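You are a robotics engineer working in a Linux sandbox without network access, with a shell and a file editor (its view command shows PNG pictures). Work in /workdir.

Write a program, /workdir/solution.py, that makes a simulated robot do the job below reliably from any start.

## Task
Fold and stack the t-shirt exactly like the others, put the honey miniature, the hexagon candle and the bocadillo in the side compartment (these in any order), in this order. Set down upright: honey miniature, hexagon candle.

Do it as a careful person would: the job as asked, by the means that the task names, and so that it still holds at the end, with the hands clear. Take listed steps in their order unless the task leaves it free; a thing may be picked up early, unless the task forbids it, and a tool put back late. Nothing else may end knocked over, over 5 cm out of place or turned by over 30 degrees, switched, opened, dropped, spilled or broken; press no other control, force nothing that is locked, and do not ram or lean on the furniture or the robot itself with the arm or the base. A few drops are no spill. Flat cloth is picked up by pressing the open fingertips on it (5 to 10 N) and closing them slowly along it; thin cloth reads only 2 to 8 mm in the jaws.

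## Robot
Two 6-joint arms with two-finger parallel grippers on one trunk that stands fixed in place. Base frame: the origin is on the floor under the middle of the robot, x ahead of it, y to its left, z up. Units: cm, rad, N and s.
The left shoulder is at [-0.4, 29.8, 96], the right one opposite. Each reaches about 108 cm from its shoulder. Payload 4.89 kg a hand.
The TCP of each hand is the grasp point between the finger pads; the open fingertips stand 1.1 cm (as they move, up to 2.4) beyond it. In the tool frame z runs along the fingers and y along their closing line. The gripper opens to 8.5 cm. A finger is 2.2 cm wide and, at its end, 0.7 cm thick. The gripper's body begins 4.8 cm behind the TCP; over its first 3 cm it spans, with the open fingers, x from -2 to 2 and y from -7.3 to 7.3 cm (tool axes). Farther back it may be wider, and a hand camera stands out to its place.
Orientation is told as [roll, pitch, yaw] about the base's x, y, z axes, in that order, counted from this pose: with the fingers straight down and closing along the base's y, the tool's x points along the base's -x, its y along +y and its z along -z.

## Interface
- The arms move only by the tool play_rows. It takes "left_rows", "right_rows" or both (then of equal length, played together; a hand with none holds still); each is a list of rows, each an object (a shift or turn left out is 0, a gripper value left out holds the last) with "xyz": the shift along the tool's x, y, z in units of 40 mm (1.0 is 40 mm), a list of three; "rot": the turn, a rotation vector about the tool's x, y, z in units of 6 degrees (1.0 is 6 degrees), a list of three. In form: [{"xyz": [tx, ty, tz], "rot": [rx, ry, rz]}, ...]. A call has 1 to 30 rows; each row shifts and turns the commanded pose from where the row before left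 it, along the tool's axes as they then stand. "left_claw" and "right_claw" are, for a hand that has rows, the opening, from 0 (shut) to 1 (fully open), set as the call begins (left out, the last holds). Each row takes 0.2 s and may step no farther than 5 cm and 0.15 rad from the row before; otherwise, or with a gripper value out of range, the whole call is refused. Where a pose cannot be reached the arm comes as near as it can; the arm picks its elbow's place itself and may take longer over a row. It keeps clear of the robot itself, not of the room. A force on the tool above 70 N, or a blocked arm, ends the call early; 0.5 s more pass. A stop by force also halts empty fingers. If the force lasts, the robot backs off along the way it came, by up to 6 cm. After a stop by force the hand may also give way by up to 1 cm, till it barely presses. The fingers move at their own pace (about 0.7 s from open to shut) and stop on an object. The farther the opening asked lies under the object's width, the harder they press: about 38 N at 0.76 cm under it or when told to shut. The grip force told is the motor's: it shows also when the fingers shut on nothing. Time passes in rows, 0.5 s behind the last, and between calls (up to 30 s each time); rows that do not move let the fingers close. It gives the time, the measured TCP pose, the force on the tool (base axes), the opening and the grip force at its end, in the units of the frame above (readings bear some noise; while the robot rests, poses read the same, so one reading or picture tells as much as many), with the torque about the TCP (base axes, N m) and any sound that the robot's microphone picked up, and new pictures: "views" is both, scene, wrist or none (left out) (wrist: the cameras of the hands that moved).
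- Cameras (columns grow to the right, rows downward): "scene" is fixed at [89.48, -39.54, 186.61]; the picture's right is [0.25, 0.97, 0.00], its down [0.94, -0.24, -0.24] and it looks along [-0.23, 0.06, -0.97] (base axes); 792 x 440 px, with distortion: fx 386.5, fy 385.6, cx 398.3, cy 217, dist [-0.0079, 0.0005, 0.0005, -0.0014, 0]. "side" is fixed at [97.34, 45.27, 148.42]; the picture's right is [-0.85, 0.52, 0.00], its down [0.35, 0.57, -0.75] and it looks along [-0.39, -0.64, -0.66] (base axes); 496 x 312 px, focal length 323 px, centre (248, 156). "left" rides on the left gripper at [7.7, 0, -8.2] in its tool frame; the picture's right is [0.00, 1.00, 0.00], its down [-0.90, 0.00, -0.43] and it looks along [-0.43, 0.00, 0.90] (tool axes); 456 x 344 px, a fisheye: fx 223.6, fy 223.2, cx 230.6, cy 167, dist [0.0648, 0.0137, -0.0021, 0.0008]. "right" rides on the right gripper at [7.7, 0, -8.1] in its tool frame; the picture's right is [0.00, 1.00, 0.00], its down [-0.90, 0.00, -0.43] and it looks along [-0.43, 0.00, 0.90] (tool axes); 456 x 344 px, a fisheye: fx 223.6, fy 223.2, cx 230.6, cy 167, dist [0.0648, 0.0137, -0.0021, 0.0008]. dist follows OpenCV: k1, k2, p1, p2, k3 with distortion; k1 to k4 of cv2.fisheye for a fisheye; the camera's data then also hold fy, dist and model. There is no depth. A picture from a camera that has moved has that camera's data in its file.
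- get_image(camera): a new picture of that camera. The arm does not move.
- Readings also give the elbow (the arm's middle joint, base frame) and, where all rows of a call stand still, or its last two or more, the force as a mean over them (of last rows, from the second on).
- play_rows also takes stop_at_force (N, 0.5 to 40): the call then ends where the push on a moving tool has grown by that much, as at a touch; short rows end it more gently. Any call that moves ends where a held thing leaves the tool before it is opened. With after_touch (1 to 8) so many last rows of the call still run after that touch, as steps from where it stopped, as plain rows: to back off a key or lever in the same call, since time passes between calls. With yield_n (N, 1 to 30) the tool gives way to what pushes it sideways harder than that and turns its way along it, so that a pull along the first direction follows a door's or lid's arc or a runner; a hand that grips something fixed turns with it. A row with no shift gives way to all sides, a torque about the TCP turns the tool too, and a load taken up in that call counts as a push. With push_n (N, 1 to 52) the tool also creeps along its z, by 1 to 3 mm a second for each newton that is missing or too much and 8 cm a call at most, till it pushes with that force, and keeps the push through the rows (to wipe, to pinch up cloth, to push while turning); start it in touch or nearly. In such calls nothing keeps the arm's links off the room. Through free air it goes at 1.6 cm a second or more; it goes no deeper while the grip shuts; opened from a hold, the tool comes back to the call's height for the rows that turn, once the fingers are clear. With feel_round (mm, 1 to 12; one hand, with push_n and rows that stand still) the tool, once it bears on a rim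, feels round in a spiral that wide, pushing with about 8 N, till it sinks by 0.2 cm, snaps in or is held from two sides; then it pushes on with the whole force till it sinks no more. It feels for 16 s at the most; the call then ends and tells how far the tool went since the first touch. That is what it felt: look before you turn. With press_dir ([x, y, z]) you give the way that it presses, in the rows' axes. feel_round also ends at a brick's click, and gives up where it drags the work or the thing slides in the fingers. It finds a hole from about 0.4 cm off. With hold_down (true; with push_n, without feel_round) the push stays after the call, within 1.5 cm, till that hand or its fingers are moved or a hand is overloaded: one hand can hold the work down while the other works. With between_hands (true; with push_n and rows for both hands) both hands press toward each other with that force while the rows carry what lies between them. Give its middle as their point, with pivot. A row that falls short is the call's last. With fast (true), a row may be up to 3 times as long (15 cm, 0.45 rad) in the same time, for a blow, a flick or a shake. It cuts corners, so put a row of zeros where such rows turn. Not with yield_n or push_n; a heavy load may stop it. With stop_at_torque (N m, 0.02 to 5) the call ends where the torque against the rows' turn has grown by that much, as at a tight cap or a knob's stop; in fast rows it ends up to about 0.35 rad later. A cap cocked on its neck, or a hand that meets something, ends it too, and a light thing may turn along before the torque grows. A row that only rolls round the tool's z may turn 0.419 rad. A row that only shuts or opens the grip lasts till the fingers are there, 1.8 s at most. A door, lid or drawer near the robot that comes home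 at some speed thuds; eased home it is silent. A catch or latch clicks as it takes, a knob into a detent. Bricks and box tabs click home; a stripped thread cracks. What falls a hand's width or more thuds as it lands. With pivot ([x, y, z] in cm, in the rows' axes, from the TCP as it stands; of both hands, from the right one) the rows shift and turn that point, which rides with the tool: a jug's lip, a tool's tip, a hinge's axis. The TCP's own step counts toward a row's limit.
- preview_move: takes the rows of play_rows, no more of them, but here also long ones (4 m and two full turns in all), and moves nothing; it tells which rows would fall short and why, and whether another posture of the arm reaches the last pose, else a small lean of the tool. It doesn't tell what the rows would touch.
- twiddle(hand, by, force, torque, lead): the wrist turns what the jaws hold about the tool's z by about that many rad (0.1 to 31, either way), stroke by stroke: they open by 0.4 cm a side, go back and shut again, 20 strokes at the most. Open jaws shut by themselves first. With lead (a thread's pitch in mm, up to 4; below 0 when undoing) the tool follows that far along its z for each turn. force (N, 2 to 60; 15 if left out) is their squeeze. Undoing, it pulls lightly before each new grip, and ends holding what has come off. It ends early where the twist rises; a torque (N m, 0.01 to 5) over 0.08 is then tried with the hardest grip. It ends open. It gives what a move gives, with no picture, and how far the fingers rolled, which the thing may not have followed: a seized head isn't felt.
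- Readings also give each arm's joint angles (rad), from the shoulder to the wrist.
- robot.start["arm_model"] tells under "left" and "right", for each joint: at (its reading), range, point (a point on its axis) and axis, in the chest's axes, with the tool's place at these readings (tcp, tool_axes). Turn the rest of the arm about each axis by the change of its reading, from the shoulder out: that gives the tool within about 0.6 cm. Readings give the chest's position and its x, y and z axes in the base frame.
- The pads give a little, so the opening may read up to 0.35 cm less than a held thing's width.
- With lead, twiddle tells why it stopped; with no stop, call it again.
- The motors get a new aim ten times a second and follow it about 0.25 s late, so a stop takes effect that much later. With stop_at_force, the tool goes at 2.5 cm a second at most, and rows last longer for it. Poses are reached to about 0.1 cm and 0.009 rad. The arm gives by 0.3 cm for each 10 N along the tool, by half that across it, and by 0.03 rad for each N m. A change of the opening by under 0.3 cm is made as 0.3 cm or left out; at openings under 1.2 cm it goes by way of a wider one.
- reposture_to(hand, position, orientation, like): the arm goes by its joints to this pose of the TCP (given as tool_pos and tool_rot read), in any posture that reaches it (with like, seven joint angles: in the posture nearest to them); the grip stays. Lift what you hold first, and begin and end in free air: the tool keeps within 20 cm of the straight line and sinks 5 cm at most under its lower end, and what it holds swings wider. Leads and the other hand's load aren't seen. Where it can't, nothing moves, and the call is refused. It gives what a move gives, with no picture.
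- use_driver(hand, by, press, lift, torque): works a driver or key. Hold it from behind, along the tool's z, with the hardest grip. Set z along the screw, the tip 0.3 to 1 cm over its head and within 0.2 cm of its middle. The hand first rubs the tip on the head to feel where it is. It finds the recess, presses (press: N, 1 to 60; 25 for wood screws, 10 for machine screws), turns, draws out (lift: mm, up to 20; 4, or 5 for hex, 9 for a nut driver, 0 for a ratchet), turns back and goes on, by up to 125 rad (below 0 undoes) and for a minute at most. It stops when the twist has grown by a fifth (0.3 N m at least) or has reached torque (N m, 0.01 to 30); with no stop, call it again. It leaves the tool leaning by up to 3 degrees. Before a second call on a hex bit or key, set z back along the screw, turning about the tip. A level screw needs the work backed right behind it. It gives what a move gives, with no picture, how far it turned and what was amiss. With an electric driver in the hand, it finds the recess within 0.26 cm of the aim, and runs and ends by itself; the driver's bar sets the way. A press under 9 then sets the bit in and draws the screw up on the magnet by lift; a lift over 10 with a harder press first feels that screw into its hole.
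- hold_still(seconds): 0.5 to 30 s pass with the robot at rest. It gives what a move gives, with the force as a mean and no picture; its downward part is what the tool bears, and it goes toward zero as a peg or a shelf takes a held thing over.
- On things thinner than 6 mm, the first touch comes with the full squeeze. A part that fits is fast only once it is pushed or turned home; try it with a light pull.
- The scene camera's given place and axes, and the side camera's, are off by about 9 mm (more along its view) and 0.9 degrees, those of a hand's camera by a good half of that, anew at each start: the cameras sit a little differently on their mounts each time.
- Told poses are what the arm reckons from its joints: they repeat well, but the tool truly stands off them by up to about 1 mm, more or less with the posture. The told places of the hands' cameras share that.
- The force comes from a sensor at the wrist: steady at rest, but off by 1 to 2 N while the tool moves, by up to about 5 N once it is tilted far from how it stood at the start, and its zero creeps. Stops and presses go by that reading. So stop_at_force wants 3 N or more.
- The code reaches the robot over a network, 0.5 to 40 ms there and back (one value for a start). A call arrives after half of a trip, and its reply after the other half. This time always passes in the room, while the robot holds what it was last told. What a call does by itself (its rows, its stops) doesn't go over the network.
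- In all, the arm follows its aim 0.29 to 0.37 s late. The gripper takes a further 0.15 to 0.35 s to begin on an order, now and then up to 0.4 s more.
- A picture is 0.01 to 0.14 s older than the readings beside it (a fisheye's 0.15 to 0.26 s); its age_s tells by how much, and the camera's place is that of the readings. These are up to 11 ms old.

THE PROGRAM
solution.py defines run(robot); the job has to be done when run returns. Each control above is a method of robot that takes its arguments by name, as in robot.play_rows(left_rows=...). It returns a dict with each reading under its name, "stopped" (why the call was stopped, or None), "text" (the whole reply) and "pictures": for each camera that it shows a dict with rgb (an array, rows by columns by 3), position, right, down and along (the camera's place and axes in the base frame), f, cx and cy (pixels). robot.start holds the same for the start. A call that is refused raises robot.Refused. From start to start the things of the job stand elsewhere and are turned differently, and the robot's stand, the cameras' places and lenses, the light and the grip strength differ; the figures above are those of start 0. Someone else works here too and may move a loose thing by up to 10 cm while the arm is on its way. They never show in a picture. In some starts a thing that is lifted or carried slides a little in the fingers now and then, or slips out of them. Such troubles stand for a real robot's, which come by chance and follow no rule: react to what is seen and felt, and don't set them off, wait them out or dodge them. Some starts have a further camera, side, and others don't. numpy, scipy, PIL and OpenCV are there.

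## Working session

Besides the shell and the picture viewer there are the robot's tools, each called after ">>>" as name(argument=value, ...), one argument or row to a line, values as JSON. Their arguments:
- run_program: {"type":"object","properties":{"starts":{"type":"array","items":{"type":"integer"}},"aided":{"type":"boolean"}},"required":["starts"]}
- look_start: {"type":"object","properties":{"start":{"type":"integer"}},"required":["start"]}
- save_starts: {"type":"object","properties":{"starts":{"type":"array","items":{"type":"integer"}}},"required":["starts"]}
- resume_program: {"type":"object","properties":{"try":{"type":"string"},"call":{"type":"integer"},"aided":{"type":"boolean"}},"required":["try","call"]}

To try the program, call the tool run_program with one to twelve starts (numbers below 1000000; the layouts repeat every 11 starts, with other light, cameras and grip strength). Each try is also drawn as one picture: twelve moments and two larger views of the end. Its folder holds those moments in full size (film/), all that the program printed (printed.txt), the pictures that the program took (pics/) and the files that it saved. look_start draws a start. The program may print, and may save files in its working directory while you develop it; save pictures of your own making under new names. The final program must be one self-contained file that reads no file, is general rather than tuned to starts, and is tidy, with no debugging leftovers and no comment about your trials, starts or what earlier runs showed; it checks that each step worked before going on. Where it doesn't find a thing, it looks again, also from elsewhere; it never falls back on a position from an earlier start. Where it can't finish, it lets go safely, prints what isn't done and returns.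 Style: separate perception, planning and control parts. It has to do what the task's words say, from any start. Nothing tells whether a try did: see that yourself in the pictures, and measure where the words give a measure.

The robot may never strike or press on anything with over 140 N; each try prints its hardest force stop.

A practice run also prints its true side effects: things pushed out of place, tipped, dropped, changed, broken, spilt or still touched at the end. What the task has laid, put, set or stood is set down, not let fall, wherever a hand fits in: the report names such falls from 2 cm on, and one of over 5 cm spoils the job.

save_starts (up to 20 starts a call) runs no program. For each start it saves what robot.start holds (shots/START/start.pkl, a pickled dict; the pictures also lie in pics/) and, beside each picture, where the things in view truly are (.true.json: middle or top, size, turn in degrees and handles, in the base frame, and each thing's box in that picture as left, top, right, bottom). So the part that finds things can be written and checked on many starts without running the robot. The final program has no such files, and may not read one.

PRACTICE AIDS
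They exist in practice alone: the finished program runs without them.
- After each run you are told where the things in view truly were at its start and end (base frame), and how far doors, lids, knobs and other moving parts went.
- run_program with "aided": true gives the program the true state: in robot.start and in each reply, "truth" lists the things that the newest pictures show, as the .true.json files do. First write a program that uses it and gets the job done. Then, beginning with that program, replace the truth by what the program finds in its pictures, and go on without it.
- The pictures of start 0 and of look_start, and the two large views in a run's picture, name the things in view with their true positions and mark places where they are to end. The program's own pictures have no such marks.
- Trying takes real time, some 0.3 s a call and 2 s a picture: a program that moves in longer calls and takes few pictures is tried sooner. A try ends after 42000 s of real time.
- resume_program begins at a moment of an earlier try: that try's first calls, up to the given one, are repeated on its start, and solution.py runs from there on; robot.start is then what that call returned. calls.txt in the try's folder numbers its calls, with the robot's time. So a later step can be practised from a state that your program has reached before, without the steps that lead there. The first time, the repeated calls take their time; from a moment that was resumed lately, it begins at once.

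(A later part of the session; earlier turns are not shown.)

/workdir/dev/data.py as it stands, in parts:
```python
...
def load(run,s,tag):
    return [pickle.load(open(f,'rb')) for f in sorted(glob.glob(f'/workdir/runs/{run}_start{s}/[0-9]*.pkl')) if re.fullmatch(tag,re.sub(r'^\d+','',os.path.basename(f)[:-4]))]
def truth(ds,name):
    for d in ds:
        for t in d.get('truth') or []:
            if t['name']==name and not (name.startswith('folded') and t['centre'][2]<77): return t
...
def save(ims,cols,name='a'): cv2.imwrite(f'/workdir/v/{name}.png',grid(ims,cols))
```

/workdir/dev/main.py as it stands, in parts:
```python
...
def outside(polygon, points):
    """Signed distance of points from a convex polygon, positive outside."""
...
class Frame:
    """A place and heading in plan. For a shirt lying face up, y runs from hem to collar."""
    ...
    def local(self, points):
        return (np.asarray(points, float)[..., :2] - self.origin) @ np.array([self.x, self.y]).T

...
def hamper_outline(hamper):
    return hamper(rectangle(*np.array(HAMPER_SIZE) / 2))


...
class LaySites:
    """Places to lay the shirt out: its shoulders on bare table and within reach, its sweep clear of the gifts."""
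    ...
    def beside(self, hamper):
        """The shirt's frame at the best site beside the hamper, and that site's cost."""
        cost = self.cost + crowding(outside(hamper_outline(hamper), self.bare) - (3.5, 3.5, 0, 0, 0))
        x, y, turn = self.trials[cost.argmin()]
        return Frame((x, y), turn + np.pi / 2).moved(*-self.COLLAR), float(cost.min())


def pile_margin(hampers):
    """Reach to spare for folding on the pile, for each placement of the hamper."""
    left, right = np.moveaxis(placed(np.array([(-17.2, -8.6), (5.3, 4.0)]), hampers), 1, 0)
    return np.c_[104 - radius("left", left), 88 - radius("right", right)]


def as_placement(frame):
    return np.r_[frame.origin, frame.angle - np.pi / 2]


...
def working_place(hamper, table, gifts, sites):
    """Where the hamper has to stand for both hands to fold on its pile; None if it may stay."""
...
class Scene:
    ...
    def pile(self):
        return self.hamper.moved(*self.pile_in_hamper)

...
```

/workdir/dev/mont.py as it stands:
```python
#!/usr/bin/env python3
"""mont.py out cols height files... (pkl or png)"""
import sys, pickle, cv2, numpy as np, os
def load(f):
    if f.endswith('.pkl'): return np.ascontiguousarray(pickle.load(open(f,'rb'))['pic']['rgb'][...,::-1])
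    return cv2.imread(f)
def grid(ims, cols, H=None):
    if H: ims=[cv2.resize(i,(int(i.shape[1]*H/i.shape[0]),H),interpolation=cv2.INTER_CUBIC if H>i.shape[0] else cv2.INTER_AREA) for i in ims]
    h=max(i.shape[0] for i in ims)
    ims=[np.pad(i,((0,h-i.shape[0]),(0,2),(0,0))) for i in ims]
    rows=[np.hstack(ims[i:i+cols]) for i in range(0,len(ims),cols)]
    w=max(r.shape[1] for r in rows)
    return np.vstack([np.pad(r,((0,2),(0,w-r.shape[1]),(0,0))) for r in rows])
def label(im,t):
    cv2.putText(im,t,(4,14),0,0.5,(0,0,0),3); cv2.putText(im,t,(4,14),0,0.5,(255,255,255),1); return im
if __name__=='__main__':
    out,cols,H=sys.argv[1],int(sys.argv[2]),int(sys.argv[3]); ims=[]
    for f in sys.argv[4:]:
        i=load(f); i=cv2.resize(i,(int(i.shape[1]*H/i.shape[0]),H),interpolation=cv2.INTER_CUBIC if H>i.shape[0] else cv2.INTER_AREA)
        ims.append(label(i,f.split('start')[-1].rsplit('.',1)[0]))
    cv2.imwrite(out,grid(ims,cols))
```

View /workdir/v/a.png

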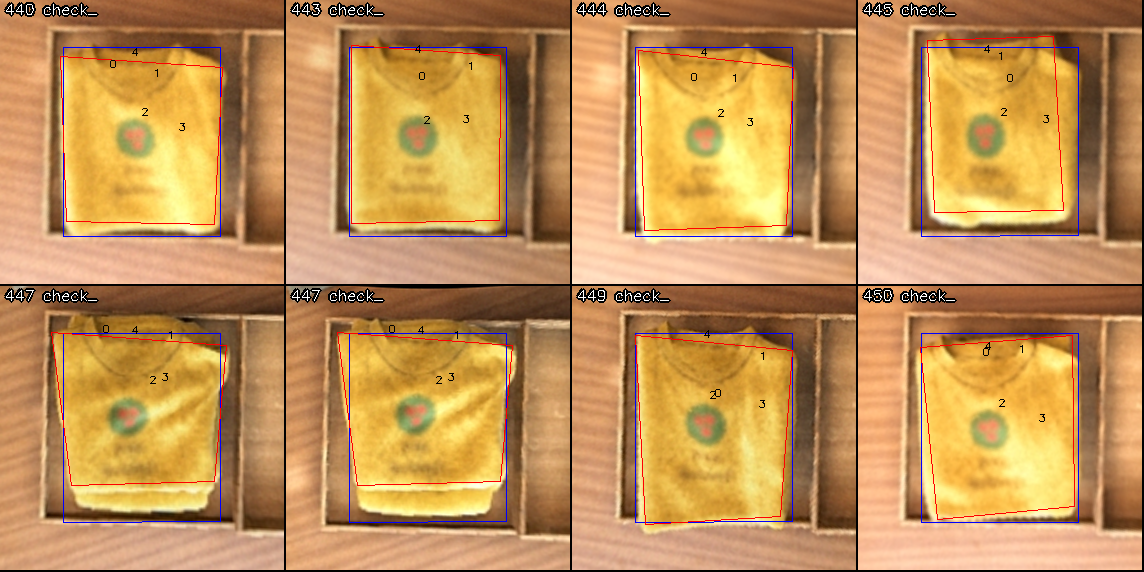

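```bash
cd /workdir/dev; cat data.py | head -40; cat > t39.py <<'E'
import sys; from main import *; from data import *
import re
ims=[]; W={}
for s in range(440,451):
    d=load('017',s,'find_shirt_right')[0]; log=open(f'/workdir/runs/017_start{s}/log.txt').read()
    tr=[x for p in sorted(glob.glob(f'/workdir/runs/017_start{s}/0[012]*.pkl')) for x in [pickle.load(open(p,'rb'))]]
    gifts=[np.array(truth(tr,n)['middle'][:2]) for n in ('honey miniature','hexagon candle','bocadillo')]
    h=truth(tr,'gift hamper'); pile=Frame(*d['pile']); m=np.array(h['middle'][:2]); hamper=Frame(m,pile.angle if (pile.local(m)[0]>0) else pile.angle+np.pi)
    W[s%11]=dict(table=d['table'],gifts=gifts,hamper=(hamper.origin,hamper.angle),pile=d['pile'])
pickle.dump(W,open('world17.pkl','wb'))
E
python t39.py; cat > t40.py <<'E'
import sys; from main import *; from data import *
W=pickle.load(open('world17.pkl','rb')); ims=[]
SH=np.array([(-15,0),(15,0),(15,26),(21,23),(25,31),(15,39),(5,44),(-5,44),(-15,39),(-25,31),(-21,23),(-15,26)])
for k,w in sorted(W.items()):
    im=np.full((400,330,3),255,np.uint8); px=lambda p:np.round(np.c_[(np.array(p).reshape(-1,2)[:,0]+10)*2,(105-np.array(p).reshape(-1,2)[:,1])*1.85]).astype(np.int32)
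    H=Frame(*w['hamper']); S=LaySites(w['table'],w['gifts']); wp=working_place(H,w['table'],w['gifts'],S); site,c=S.beside(wp or H)
    cv2.polylines(im,[px(w['table'])],True,(120,70,0),2); cv2.polylines(im,[px(hamper_outline(H))],True,(0,150,0),1)
    if wp: cv2.polylines(im,[px(hamper_outline(wp))],True,(0,150,0),2)
    for g in w['gifts']: cv2.circle(im,tuple(px(g)[0]),4,(255,0,0),-1)
    for h in HANDS: cv2.circle(im,tuple(px(ARM_BASE[h][:2])[0]),5,(0,0,0),-1)
    cv2.polylines(im,[px(site(SH))],True,(200,150,0),1)
    sh=site(LaySites.SHOULDERS+LaySites.COLLAR)
    for p in sh: cv2.circle(im,tuple(px(p)[0]),2,(0,0,255),-1)
    print(k,'site %.1f %.1f %.0f cost %.2f'%(*site.origin,np.degrees(site.angle)%360,c),'clear',outside(hamper_outline(wp or H),sh).round(1),'edge',(-outside(w['table'],sh)).round(1),'margin',pile_margin(as_placement(wp or H)[None]).round(0))
    ims.append(label(im,str(k)))
save(ims,6)
E
python t40.py; for s in 440 441 442 443 444 445 446 447 448 449 450 453; do echo $s $(grep -E '< lay_out|fit_collar' ../runs/017_start$s/log.txt | sed -E 's/.*(lay_out|fit_collar) \(?(F\([^)]*\)( [0-9.]+ [TF])?).*/\2/' | tr '\n' ' '); done
```

```text
import glob, pickle, os, re, cv2, numpy as np
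from mont import grid, label
np.set_printoptions(precision=2, suppress=True, linewidth=200)
S13=(44,45,134,47,48,49,50,51,52,53,54,145)
def load(run,s,tag):
    return [pickle.load(open(f,'rb')) for f in sorted(glob.glob(f'/workdir/runs/{run}_start{s}/[0-9]*.pkl')) if re.fullmatch(tag,re.sub(r'^\d+','',os.path.basename(f)[:-4]))]
def truth(ds,name):
    for d in ds:
        for t in d.get('truth') or []:
            if t['name']==name and not (name.startswith('folded') and t['centre'][2]<77): return t
def show(f,lo,hi): return cv2.applyColorMap(np.clip((f.T[::-1]-lo)/(hi-lo)*255,0,255).astype(np.uint8),cv2.COLORMAP_TURBO)
def rgbplan(cam,frame,box,z,cell):
    g=np.stack(np.meshgrid(np.arange(box[0],box[1],cell),np.arange(box[2],box[3],cell),indexing='ij'),-1)
    uv=cam.project(np.dstack([frame(g),np.full(g.shape[:2],z)])).astype(np.float32)
    im=np.ascontiguousarray(cv2.remap(cam.rgb,uv[...,0],uv[...,1],cv2.INTER_CUBIC).transpose(1,0,2)[::-1,:,::-1])
    px=lambda p: np.round(np.stack([(frame.local(p)[...,0]-box[0])/cell, g.shape[1]-1-(frame.local(p)[...,1]-box[2])/cell],-1)).astype(np.int32)
    return im,px
def save(ims,cols,name='a'): cv2.imwrite(f'/workdir/v/{name}.png',grid(ims,cols))
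440 F(107.4,-8.5,228.0) F(109.3,-5.2,228.5) 0.164 T
441 F(104.2,-10.7,232.0) F(106.8,-9.6,229.5) 0.227 T F(104.2,-10.7,232.0) F(109.1,-7.2,224.4) 0.457 F F(108.7,-6.8,225.9) 0.45 T
442 F(99.9,20.0,236.0) F(103.2,21.8,234.0) 0.331 T F(99.9,20.0,236.0) F(103.4,25.3,243.1) 0.348 T F(99.9,20.0,236.0) F(103.4,25.9,244.1) 0.424 T
443 F(109.4,-7.5,228.0) F(111.8,-5.8,224.9) 0.152 T F(109.4,-7.5,228.0) F(112.1,-4.5,229.5) 0.204 T
444 F(108.4,-10.5,228.0) F(109.0,-8.5,228.0) 0.13 T
445 F(100.5,-19.5,224.0) F(112.6,-35.7,181.2) 0.813 F F(112.5,-35.5,181.2) 0.808 F F(100.5,-19.5,224.0) F(103.4,-16.4,232.1) 0.266 T
446 F(107.4,-8.5,228.0) F(113.4,-13.6,201.0) 0.654 F F(113.9,-14.5,197.4) 0.641 F F(107.4,-8.5,228.0) F(111.0,-6.7,230.5) 0.173 F F(111.0,-6.9,230.5) 0.211 F
447 F(83.9,-3.1,184.0) F(89.0,-3.1,184.0) 0.331 T F(83.9,-3.1,184.0) F(86.0,-2.0,189.6) 0.233 T
448 F(91.4,-26.6,220.0) F(106.0,-41.7,177.7) 0.896 F F(105.5,-41.1,177.7) 0.827 F F(91.4,-26.6,220.0) F(96.7,-24.4,214.4) 0.3 T
449 F(112.4,-9.5,228.0) F(109.8,-2.1,248.4) 0.832 F F(109.3,-2.0,248.4) 0.878 F F(112.4,-9.5,228.0) F(110.8,-6.2,240.7) 0.221 T
450 F(84.8,11.7,212.0) F(88.5,14.3,210.5) 0.188 T
453 F(98.5,20.5,240.0) F(101.5,22.1,236.9) 0.256 T F(98.5,20.5,240.0) F(101.7,26.4,247.1) 0.389 T F(98.5,20.5,240.0) F(101.6,25.7,246.1) 0.349 TTraceback (most recent call last):
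  File "/workdir/dev/t39.py", line 7, in <module>
    gifts=[np.array(truth(tr,n)['middle'][:2]) for n in ('honey miniature','hexagon candle','bocadillo')]
                    ~~~~~~~~~~~^^^^^^^^^^
KeyError: 'middle'
Traceback (most recent call last):
  File "/workdir/dev/t40.py", line 2, in <module>
    W=pickle.load(open('world17.pkl','rb')); ims=[]
                  ~~~~^^^^^^^^^^^^^^^^^^^^
FileNotFoundError: [Errno 2] No such file or directory: 'world17.pkl'
```

View /workdir/v/a.png

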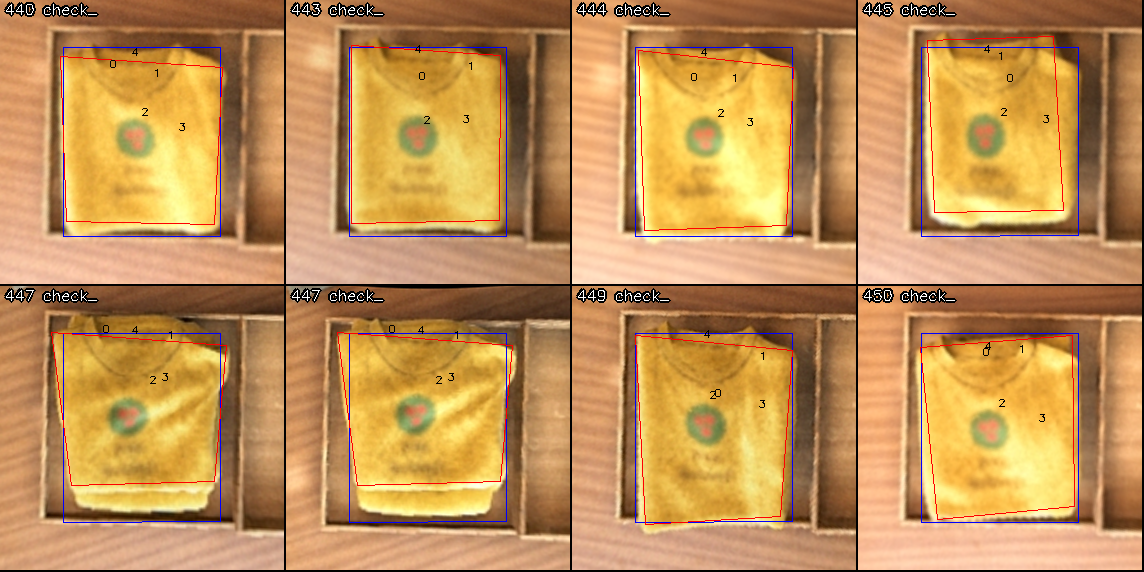

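```bash
cd /workdir/dev; sed -i "s/\['middle'\]/['centre']/g" t39.py; python t39.py && python t40.py
```

```text
0 site 107.4 -8.5 228 cost 0.21 clear [31.3  7.6] edge [24.6 23.5] margin [[11. 18.]]
1 site 104.2 -10.7 232 cost 0.49 clear [32.8  5.6] edge [28.  25.1] margin [[10. 28.]]
2 site 97.5 21.5 240 cost 0.78 clear [15.8  5.7] edge [11.1  4.7] margin [[8. 2.]]
3 site 111.5 -9.5 224 cost 0.16 clear [35.8  7.5] edge [35.3 36.3] margin [[19. 30.]]
4 site 109.4 -9.5 228 cost 0.41 clear [34.8  6. ] edge [34.7 37.3] margin [[15. 37.]]
5 site 100.5 -19.5 224 cost 0.25 clear [30.3  7.5] edge [22.  22.5] margin [[15. 33.]]
6 site 107.4 -8.5 228 cost 0.09 clear [36.7  8.3] edge [25.8 24. ] margin [[14. 23.]]
7 site 83.9 -3.1 184 cost 0.72 clear [ 6.4 11.8] edge [18.4  6.4] margin [[ 3. 26.]]
8 site 91.4 -25.6 220 cost 0.09 clear [23.   8.6] edge [14.9 17.4] margin [[ 2. 30.]]
9 site 112.4 -9.5 228 cost 1.58 clear [32.7  3.8] edge [30.2 32.1] margin [[10. 28.]]
10 site 84.8 11.7 212 cost 0.25 clear [7.6 9.5] edge [21.   8.4] margin [[ 1. 16.]]
```

View /workdir/v/a.png

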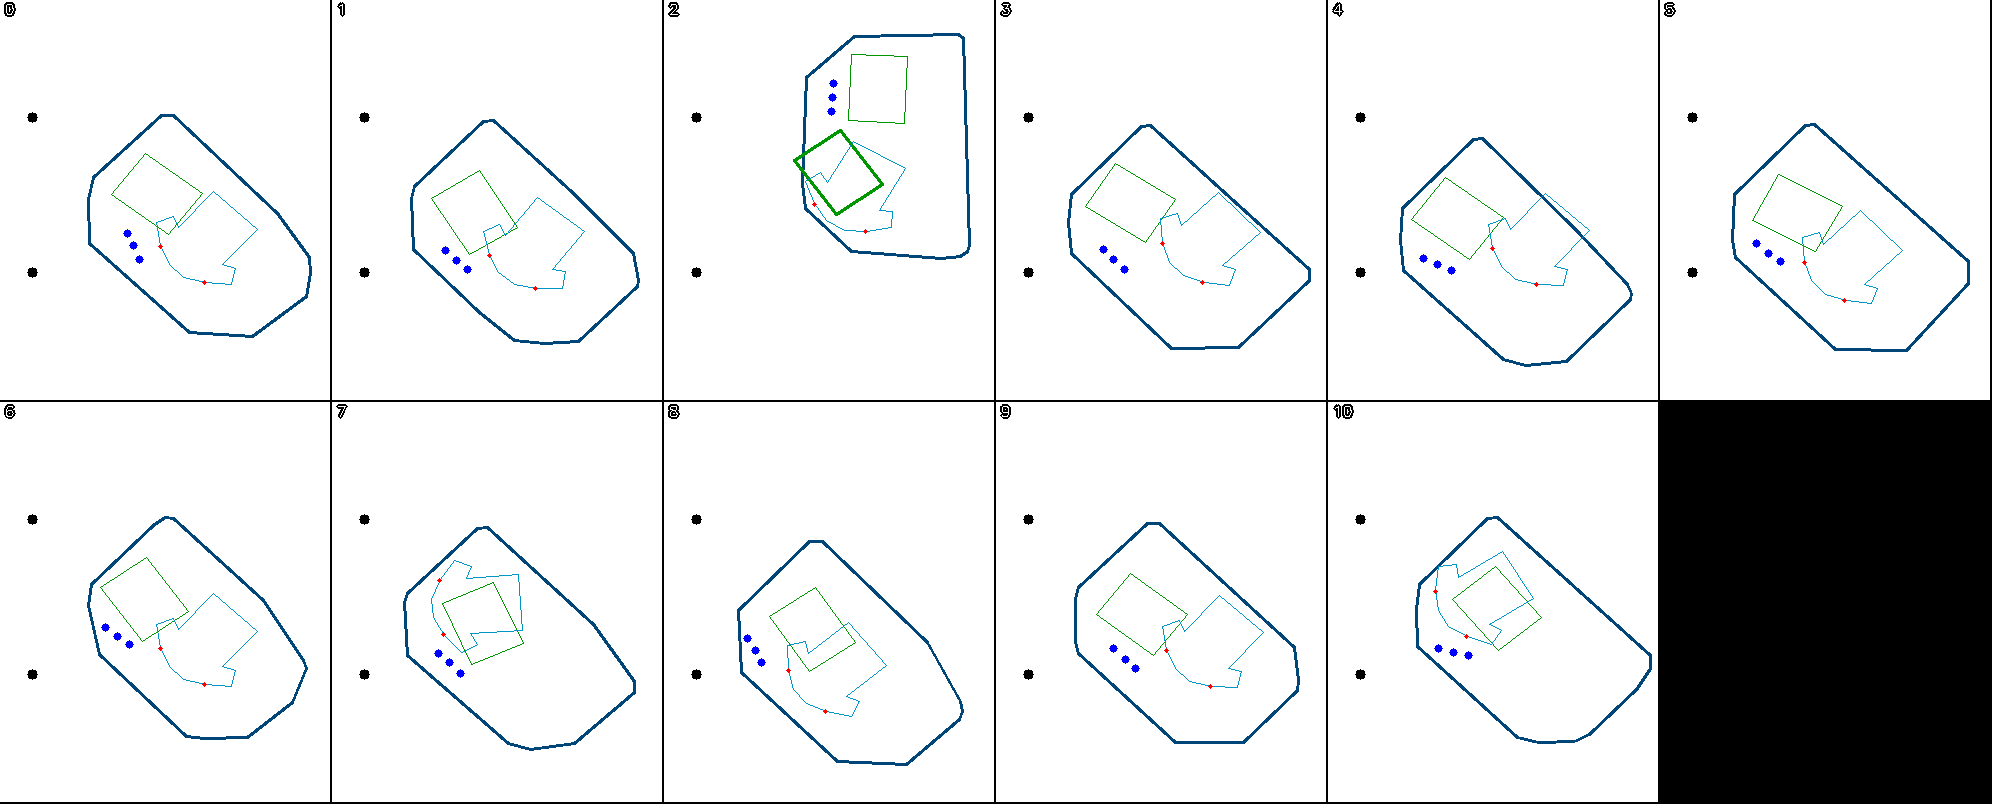

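```bash
cd /workdir/dev; cat t35.py hang.py | head -60; python t35.py 014 015 017
```

```text
from main import *; from data import *
import sys
for run in sys.argv[1:]:
  for dd in sorted(glob.glob(f'/workdir/runs/{run}_start*')):
    s=dd.split('start')[-1]; ds=load(run,s,'find_shirt_right')[:2]; k=np.array(truth(ds,'yellow t-shirt')['own_corners']); F=Frame(k[3,:2],azimuth(k[3]-k[2]))
    L=open(dd+'/log.txt').read().split('\n'); pr=next(l for l in L if ' press ' in l); pi=next(l for l in L if ' pinch ' in l); g=next(l for l in L if 'sleeve_grip' in l)
    num=lambda t: np.array([float(x) for x in re.findall(r'-?\d+\.?\d*',t)])
    a=num(pr.split('R[')[1]); b=num(pi.split('R[')[1]); g=num(g.split('sleeve_grip')[1]); c=load(run,s,'catch_lowest_left')
    t=truth(c[:4],'yellow t-shirt'); z=155-np.array(t['own_corners']+[t['neck']])[:,2]
    fc=next((l.split('fit_collar')[1].split(')')[1] for l in L if 'fit_collar' in l),'')
    print(s,int(s)%11,'grip',F.local(g[:2]),'dir %.0f'%np.degrees(wrap(azimuth(-g[2:4])-F.angle)),'tcp-grip',np.r_[F.local(a[:2])-F.local(g[:2]),a[2]],'F',a[5],b[5],'w',b[6],'hang',z.round(0),fc)
"""hang.py run start[:round]... : side views of the hanging shirt"""
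import sys; from main import *; from data import *
run=sys.argv[1]; ims=[]
for a in sys.argv[2:]:
    s,_,n=a.partition(':'); n=int(n or 0); ds=load(run,s,'catch_lowest_.*')[4*n:4*n+4]; cams=[Camera(d['pic'],d['error']) for d in ds]
    st=ds[0]['state']; h=max(HANDS,key=lambda h:st[h+'_tool_pos'][2]); top=pose_of(np.array(st[h+'_tool_pos']),st[h+'_tool_rot'],0)
    cloth=hanging_cloth(cams,top); low=None if cloth is None else lowest_point(cloth)
    for d,c in list(zip(ds,cams))[::int(os.environ.get('SKIP',1))]:
        t=truth([d],'yellow t-shirt'); im=np.ascontiguousarray(c.rgb[...,::-1])
        if t:
            k=np.array(t['own_corners']+[t['neck']])
            for i,p in enumerate(c.project(k)): cv2.putText(im,str(i),tuple(np.int32(p)+[-3,4]),0,.45,(255,0,0),1)
        if low is not None: cv2.circle(im,tuple(np.int32(c.project(low))),3,(0,0,255))
        ims.append(label(im[:330,110:350].copy(),a))
    t=truth(ds,'yellow t-shirt'); print(a,top[:3],low,*[np.array(p) for p in t['own_corners']+[t['neck']]])
save(ims,8)
220 0 grip [-0.67 -0.04] dir -12 tcp-grip [-0.13 -0.09 76.96] F 5.3 7.5 w 0.41 hang [34. 50. 48. -0. 26.]  0.223 True
221 1 grip [ 0.05 -0.34] dir -16 tcp-grip [-0.37 -1.08 77.12] F 4.6 5.2 w 0.37 hang [35. 50. 48.  0. 25.]  0.275 True
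222 2 grip [-1.16  0.15] dir -15 tcp-grip [-0.21  0.02 76.9 ] F 6.2 8.8 w 0.44 hang [30. 46. 44.  0. 22.]  0.322 True
223 3 grip [-1.24 -0.34] dir -12 tcp-grip [-0.01  0.08 76.82] F 5.4 8.8 w 0.43 hang [33. 49. 47. -0. 25.]  0.236 True
224 4 grip [-0.45 -0.21] dir -11 tcp-grip [-0.23 -1.14 77.16] F 3.3 5.2 w 0.33 hang [34. 50. 47.  0. 25.]  0.252 True
225 5 grip [-1.75 -0.12] dir -11 tcp-grip [-0.13 -0.87 77.03] F 3.3 4.6 w 0.39 hang [34. 49. 47.  0. 24.]  0.151 True
226 6 grip [ 0.18 -0.37] dir -14 tcp-grip [-0.26 -0.82 77.14] F 4.9 8.0 w 0.35 hang [35. 50. 48.  0. 25.]  0.197 True
227 7 grip [-0.58 -0.25] dir -11 tcp-grip [-0.22 -1.06 77.22] F 4.6 6.5 w 0.43 hang [35. 50. 47.  0. 25.]  0.242 True
228 8 grip [-0.38 -0.45] dir -13 tcp-grip [-0.2  -0.92 77.19] F 5.6 6.6 w 0.32 hang [35. 50. 47.  0. 25.]  0.202 True
229 9 grip [-1.5  -0.09] dir -10 tcp-grip [-0.11 -0.23 76.94] F 4.7 6.7 w 0.4 hang [33. 49. 47. -0. 25.]  0.229 True
230 10 grip [-0.01 -0.28] dir -14 tcp-grip [-0.   -1.12 77.12] F 4.3 5.1 w 0.35 hang [35. 50. 47.  0. 25.]  0.194 True
233 2 grip [ -2.11 -19.9 ] dir -172 tcp-grip [-0.15 -0.02 77.26] F 12.9 15.6 w 0.36 hang [45. 28.  2. 45. 24.]  0.478 False
330 0 grip [-0.68 -0.24] dir -14 tcp-grip [-0.13 -0.18 77.05] F 5.7 7.8 w 0.4 hang [34. 50. 47. -0. 25.]  0.245 True
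331 1 grip [-0.25 -0.39] dir -14 tcp-grip [-0.36 -1.16 77.1 ] F 4.2 5.7 w 0.4 hang [35. 50. 47.  0. 25.]  0.242 True
332 2 grip [-0.97 -0.48] dir -13 tcp-grip [-0.03  0.05 77.03] F 11.6 11.5 w 0.36 hang [31. 46. 44. -0. 22.]  0.54 False
333 3 grip [-0.86 -0.32] dir -15 tcp-grip [-0.03  0.03 76.93] F 7.8 10.5 w 0.36 hang [32. 40. 33.  0. 14.] 
334 4 grip [-0.88 -0.12] dir -11 tcp-grip [-0.08 -1.17 77.11] F 4.9 5.7 w 0.44 hang [34. 49. 47.  0. 25.]  0.191 True
335 5 grip [-1.66  0.02] dir -12 tcp-grip [-0.11 -0.86 77.17] F 4.6 8.3 w 0.4 hang [34. 49. 47.  0. 25.]  0.206 True
336 6 grip [-1.46 -0.03] dir -13 tcp-grip [-0.1  -0.93 77.16] F 5.8 6.7 w 0.31 hang [32. 48. 47.  0. 24.]  0.27 True
337 7 grip [  0.63 -20.77] dir -170 tcp-grip [-0.02  0.08 76.96] F 6.8 9.4 w 0.48 hang [39. 22.  0. 40. 20.]  0.761 False
338 8 grip [-1.92 -0.1 ] dir -11 tcp-grip [-0.17 -0.82 77.19] F 4.5 6.5 w 0.45 hang [33. 49. 47.  0. 25.]  0.209 True
339 9 grip [-1.65 -0.08] dir -12 tcp-grip [-0.05 -0.19 76.97] F 4.9 7.2 w 0.42 hang [32. 48. 47. -0. 25.]  0.251 True
340 10 grip [-0.1  -0.25] dir -14 tcp-grip [ 0.04 -1.15 77.2 ] F 4.0 6.1 w 0.27 hang [34. 50. 47.  0. 24.]  0.225 True
343 2 grip [-1.77 -9.63] dir -18 tcp-grip [-0.23  0.07 77.87] F 25.0 27.1 w 0.91 hang [41. 24.  0. 42. 22.]  0.58 False
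440 0 grip [-1.61  0.05] dir 9 tcp-grip [ 0.06 -0.14 76.98] F 6.3 8.7 w 0.31 hang [32. 48. 47.  0. 24.]  0.164 True
441 1 grip [-0.42 -0.25] dir 9 tcp-grip [ 0.29 -1.15 77.22] F 4.3 6.4 w 0.23 hang [34. 50. 47.  0. 24.]  0.227 True
442 2 grip [-1.54 -0.21] dir -0 tcp-grip [-0.07  0.08 76.91] F 5.2 6.7 w 0.36 hang [32. 48. 47. -0. 25.]  0.331 True
443 3 grip [-1.95  0.14] dir 13 tcp-grip [-0.1   0.1  76.93] F 7.4 9.0 w 0.52 hang [33. 48. 47.  1. 25.]  0.152 True
444 4 grip [-1.05  0.02] dir 12 tcp-grip [ 0.05 -1.09 77.11] F 2.4 5.4 w 0.44 hang [33. 49. 47.  0. 24.]  0.13 True
445 5 grip [  0.41 -20.66] dir -169 tcp-grip [ 0.07  0.16 77.14] F 10.3 14.4 w 0.8 hang [42. 24.  1. 43. 24.]  0.813 False
446 6 grip [-0.93  0.05] dir 10 tcp-grip [ 0.07 -0.91 77.19] F 3.9 7.0 w 0.33 hang [32. 48. 48.  1. 26.]  0.654 False
447 7 grip [-0.34 -0.11] dir 10 tcp-grip [ 0.24 -1.05 77.1 ] F 5.6 7.4 w 0.32 hang [34. 50. 47.  0. 25.]  0.331 True
448 8 grip [  0.11 -20.92] dir -168 tcp-grip [ 0.01  0.07 76.83] F 4.8 7.3 w 0.65 hang [44. 28. -0. 44. 24.]  0.896 False
449 9 grip [-1.96 -9.46] dir -169 tcp-grip [-0.06  0.06 79.08] F 2.1 4.0 w 0.72 hang [24. 14. 17. 33. 19.]  0.832 False
450 10 grip [-0.43  0.09] dir 9 tcp-grip [ 0.1  -1.12 77.23] F 4.6 6.4 w 0.33 hang [34. 49. 48.  0. 26.]  0.188 True
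453 2 grip [-1.27 -0.01] dir 10 tcp-grip [-0.17 -0.04 76.89] F 6.6 7.8 w 0.32 hang [32. 48. 47.  0. 25.]  0.256 True
```

```bash
cd /workdir/dev; python hang.py 017 446 440 453 443:1 | cut -c1-200; cat t37.py
```

```text
446 [ 68.01 -20.06 155.02] [ 72.78 -17.09 107.1 ] [ 65.  -26.8 122.8] [ 72.8 -17.  106.7] [ 63.4 -23.4 107.5] [ 67.5 -20.3 154.2] [ 67.3 -23.7 128.7]
440 [ 67.96 -20.03 154.93] [ 74.69 -20.87 107.5 ] [ 61.2 -21.9 123.1] [ 74.4 -20.8 107. ] [ 64.5 -20.5 108.3] [ 67.7 -20.2 154.5] [ 70.1 -22.3 130.5]
453 [ 68.01 -20.01 154.94] [ 73.04 -21.12 107.5 ] [ 61.3 -24.2 123.3] [ 72.9 -21.7 107. ] [ 64.3 -20.4 108.2] [ 67.6 -20.2 154.9] [ 68.1 -22.3 130. ]
443:1 [ 67.94  20.03 150.53] [ 71.59  21.06 106.7 ] [ 63.9  23.5 126.2] [ 65.4  20.1 149.1] [ 63.6  22.9 122.7] [ 72.8  21.5 106.3] [ 72.9  11.5 114.4]
import sys; from main import *; from data import *
for s in range(220,231):
    ds=load('014',s,'find_shirt_right')[:2]; cams=[Camera(d['pic'],d['error']) for d in ds]; t=truth(ds,'yellow t-shirt')
    fp=cloth_footprint(cams,np.array(t['centre'][:2]),Frame(*ds[0]['pile'])); g=sleeve_grip(fp)
    print(s,s%11,g.place,'r %.0f'%radius('right',g.place),'out-radial %.2f'%wrap(azimuth(-g.inward)-radial('right',g.place)))
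ims=[]
for run,s,n in [('014',s,0) for s in range(220,231)]+[('015',*a) for a in ((330,0),(332,0),(336,0),(338,1),(339,1),(340,1),(340,2),(343,0),(343,1),(336,1),(338,2),(339,2),(337,0))]:
    ds=load(run,s,'catch_lowest_.*')[4*n:4*n+4]; cams=[Camera(d['pic'],d['error']) for d in ds]
    st=ds[0]['state']; h=max(HANDS,key=lambda h:st[h+'_tool_pos'][2]); top=pose_of(np.array(st[h+'_tool_pos']),st[h+'_tool_rot'],0)
    cloth=hanging_cloth(cams,top); tip=lowest_point(cloth); p=catch_pose(OTHER[h],cloth,1.4); F=Frame(tip,p[3])
    low=cloth[cloth[:,2]<tip[2]+3]; a,b=F.local(low).T; foreign=((np.hypot(a,b)>2.5)&(abs(a)<5)&(b<3.2)).sum()
    im=np.zeros((240,240,3),np.uint8); px=lambda q:np.int32(np.c_[120+F.local(q)[:,0]*8,120-F.local(q)[:,1]*8])
    c=cloth[cloth[:,2]<tip[2]+7]; c=c[np.argsort(-c[:,2])]; col=cv2.applyColorMap(np.uint8(255-(c[:,2]-tip[2])/7*255)[:,None],cv2.COLORMAP_TURBO)[:,0]
    for q,k in zip(px(c),col): cv2.circle(im,tuple(q),2,k.tolist(),-1)
    t=truth(ds,'yellow t-shirt'); k=np.array(t['own_corners']+[t['neck']])
    for i,q in enumerate(px(k)):
        if k[i,2]<tip[2]+8: cv2.putText(im,str(i),tuple(q+[-4,4]),0,.5,(255,255,255),1)
    cv2.polylines(im,[px(F(np.array([(-4.6,1),(-4.6,-5),(4.6,-5),(4.6,1)])))],False,(200,200,200),1)
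    ims.append(label(im,f'{s}:{n} f{foreign} z{tip[2]:.0f} t{p[3]-1.1*radial(OTHER[h],tip):.1f}'))
save(ims,8)
```

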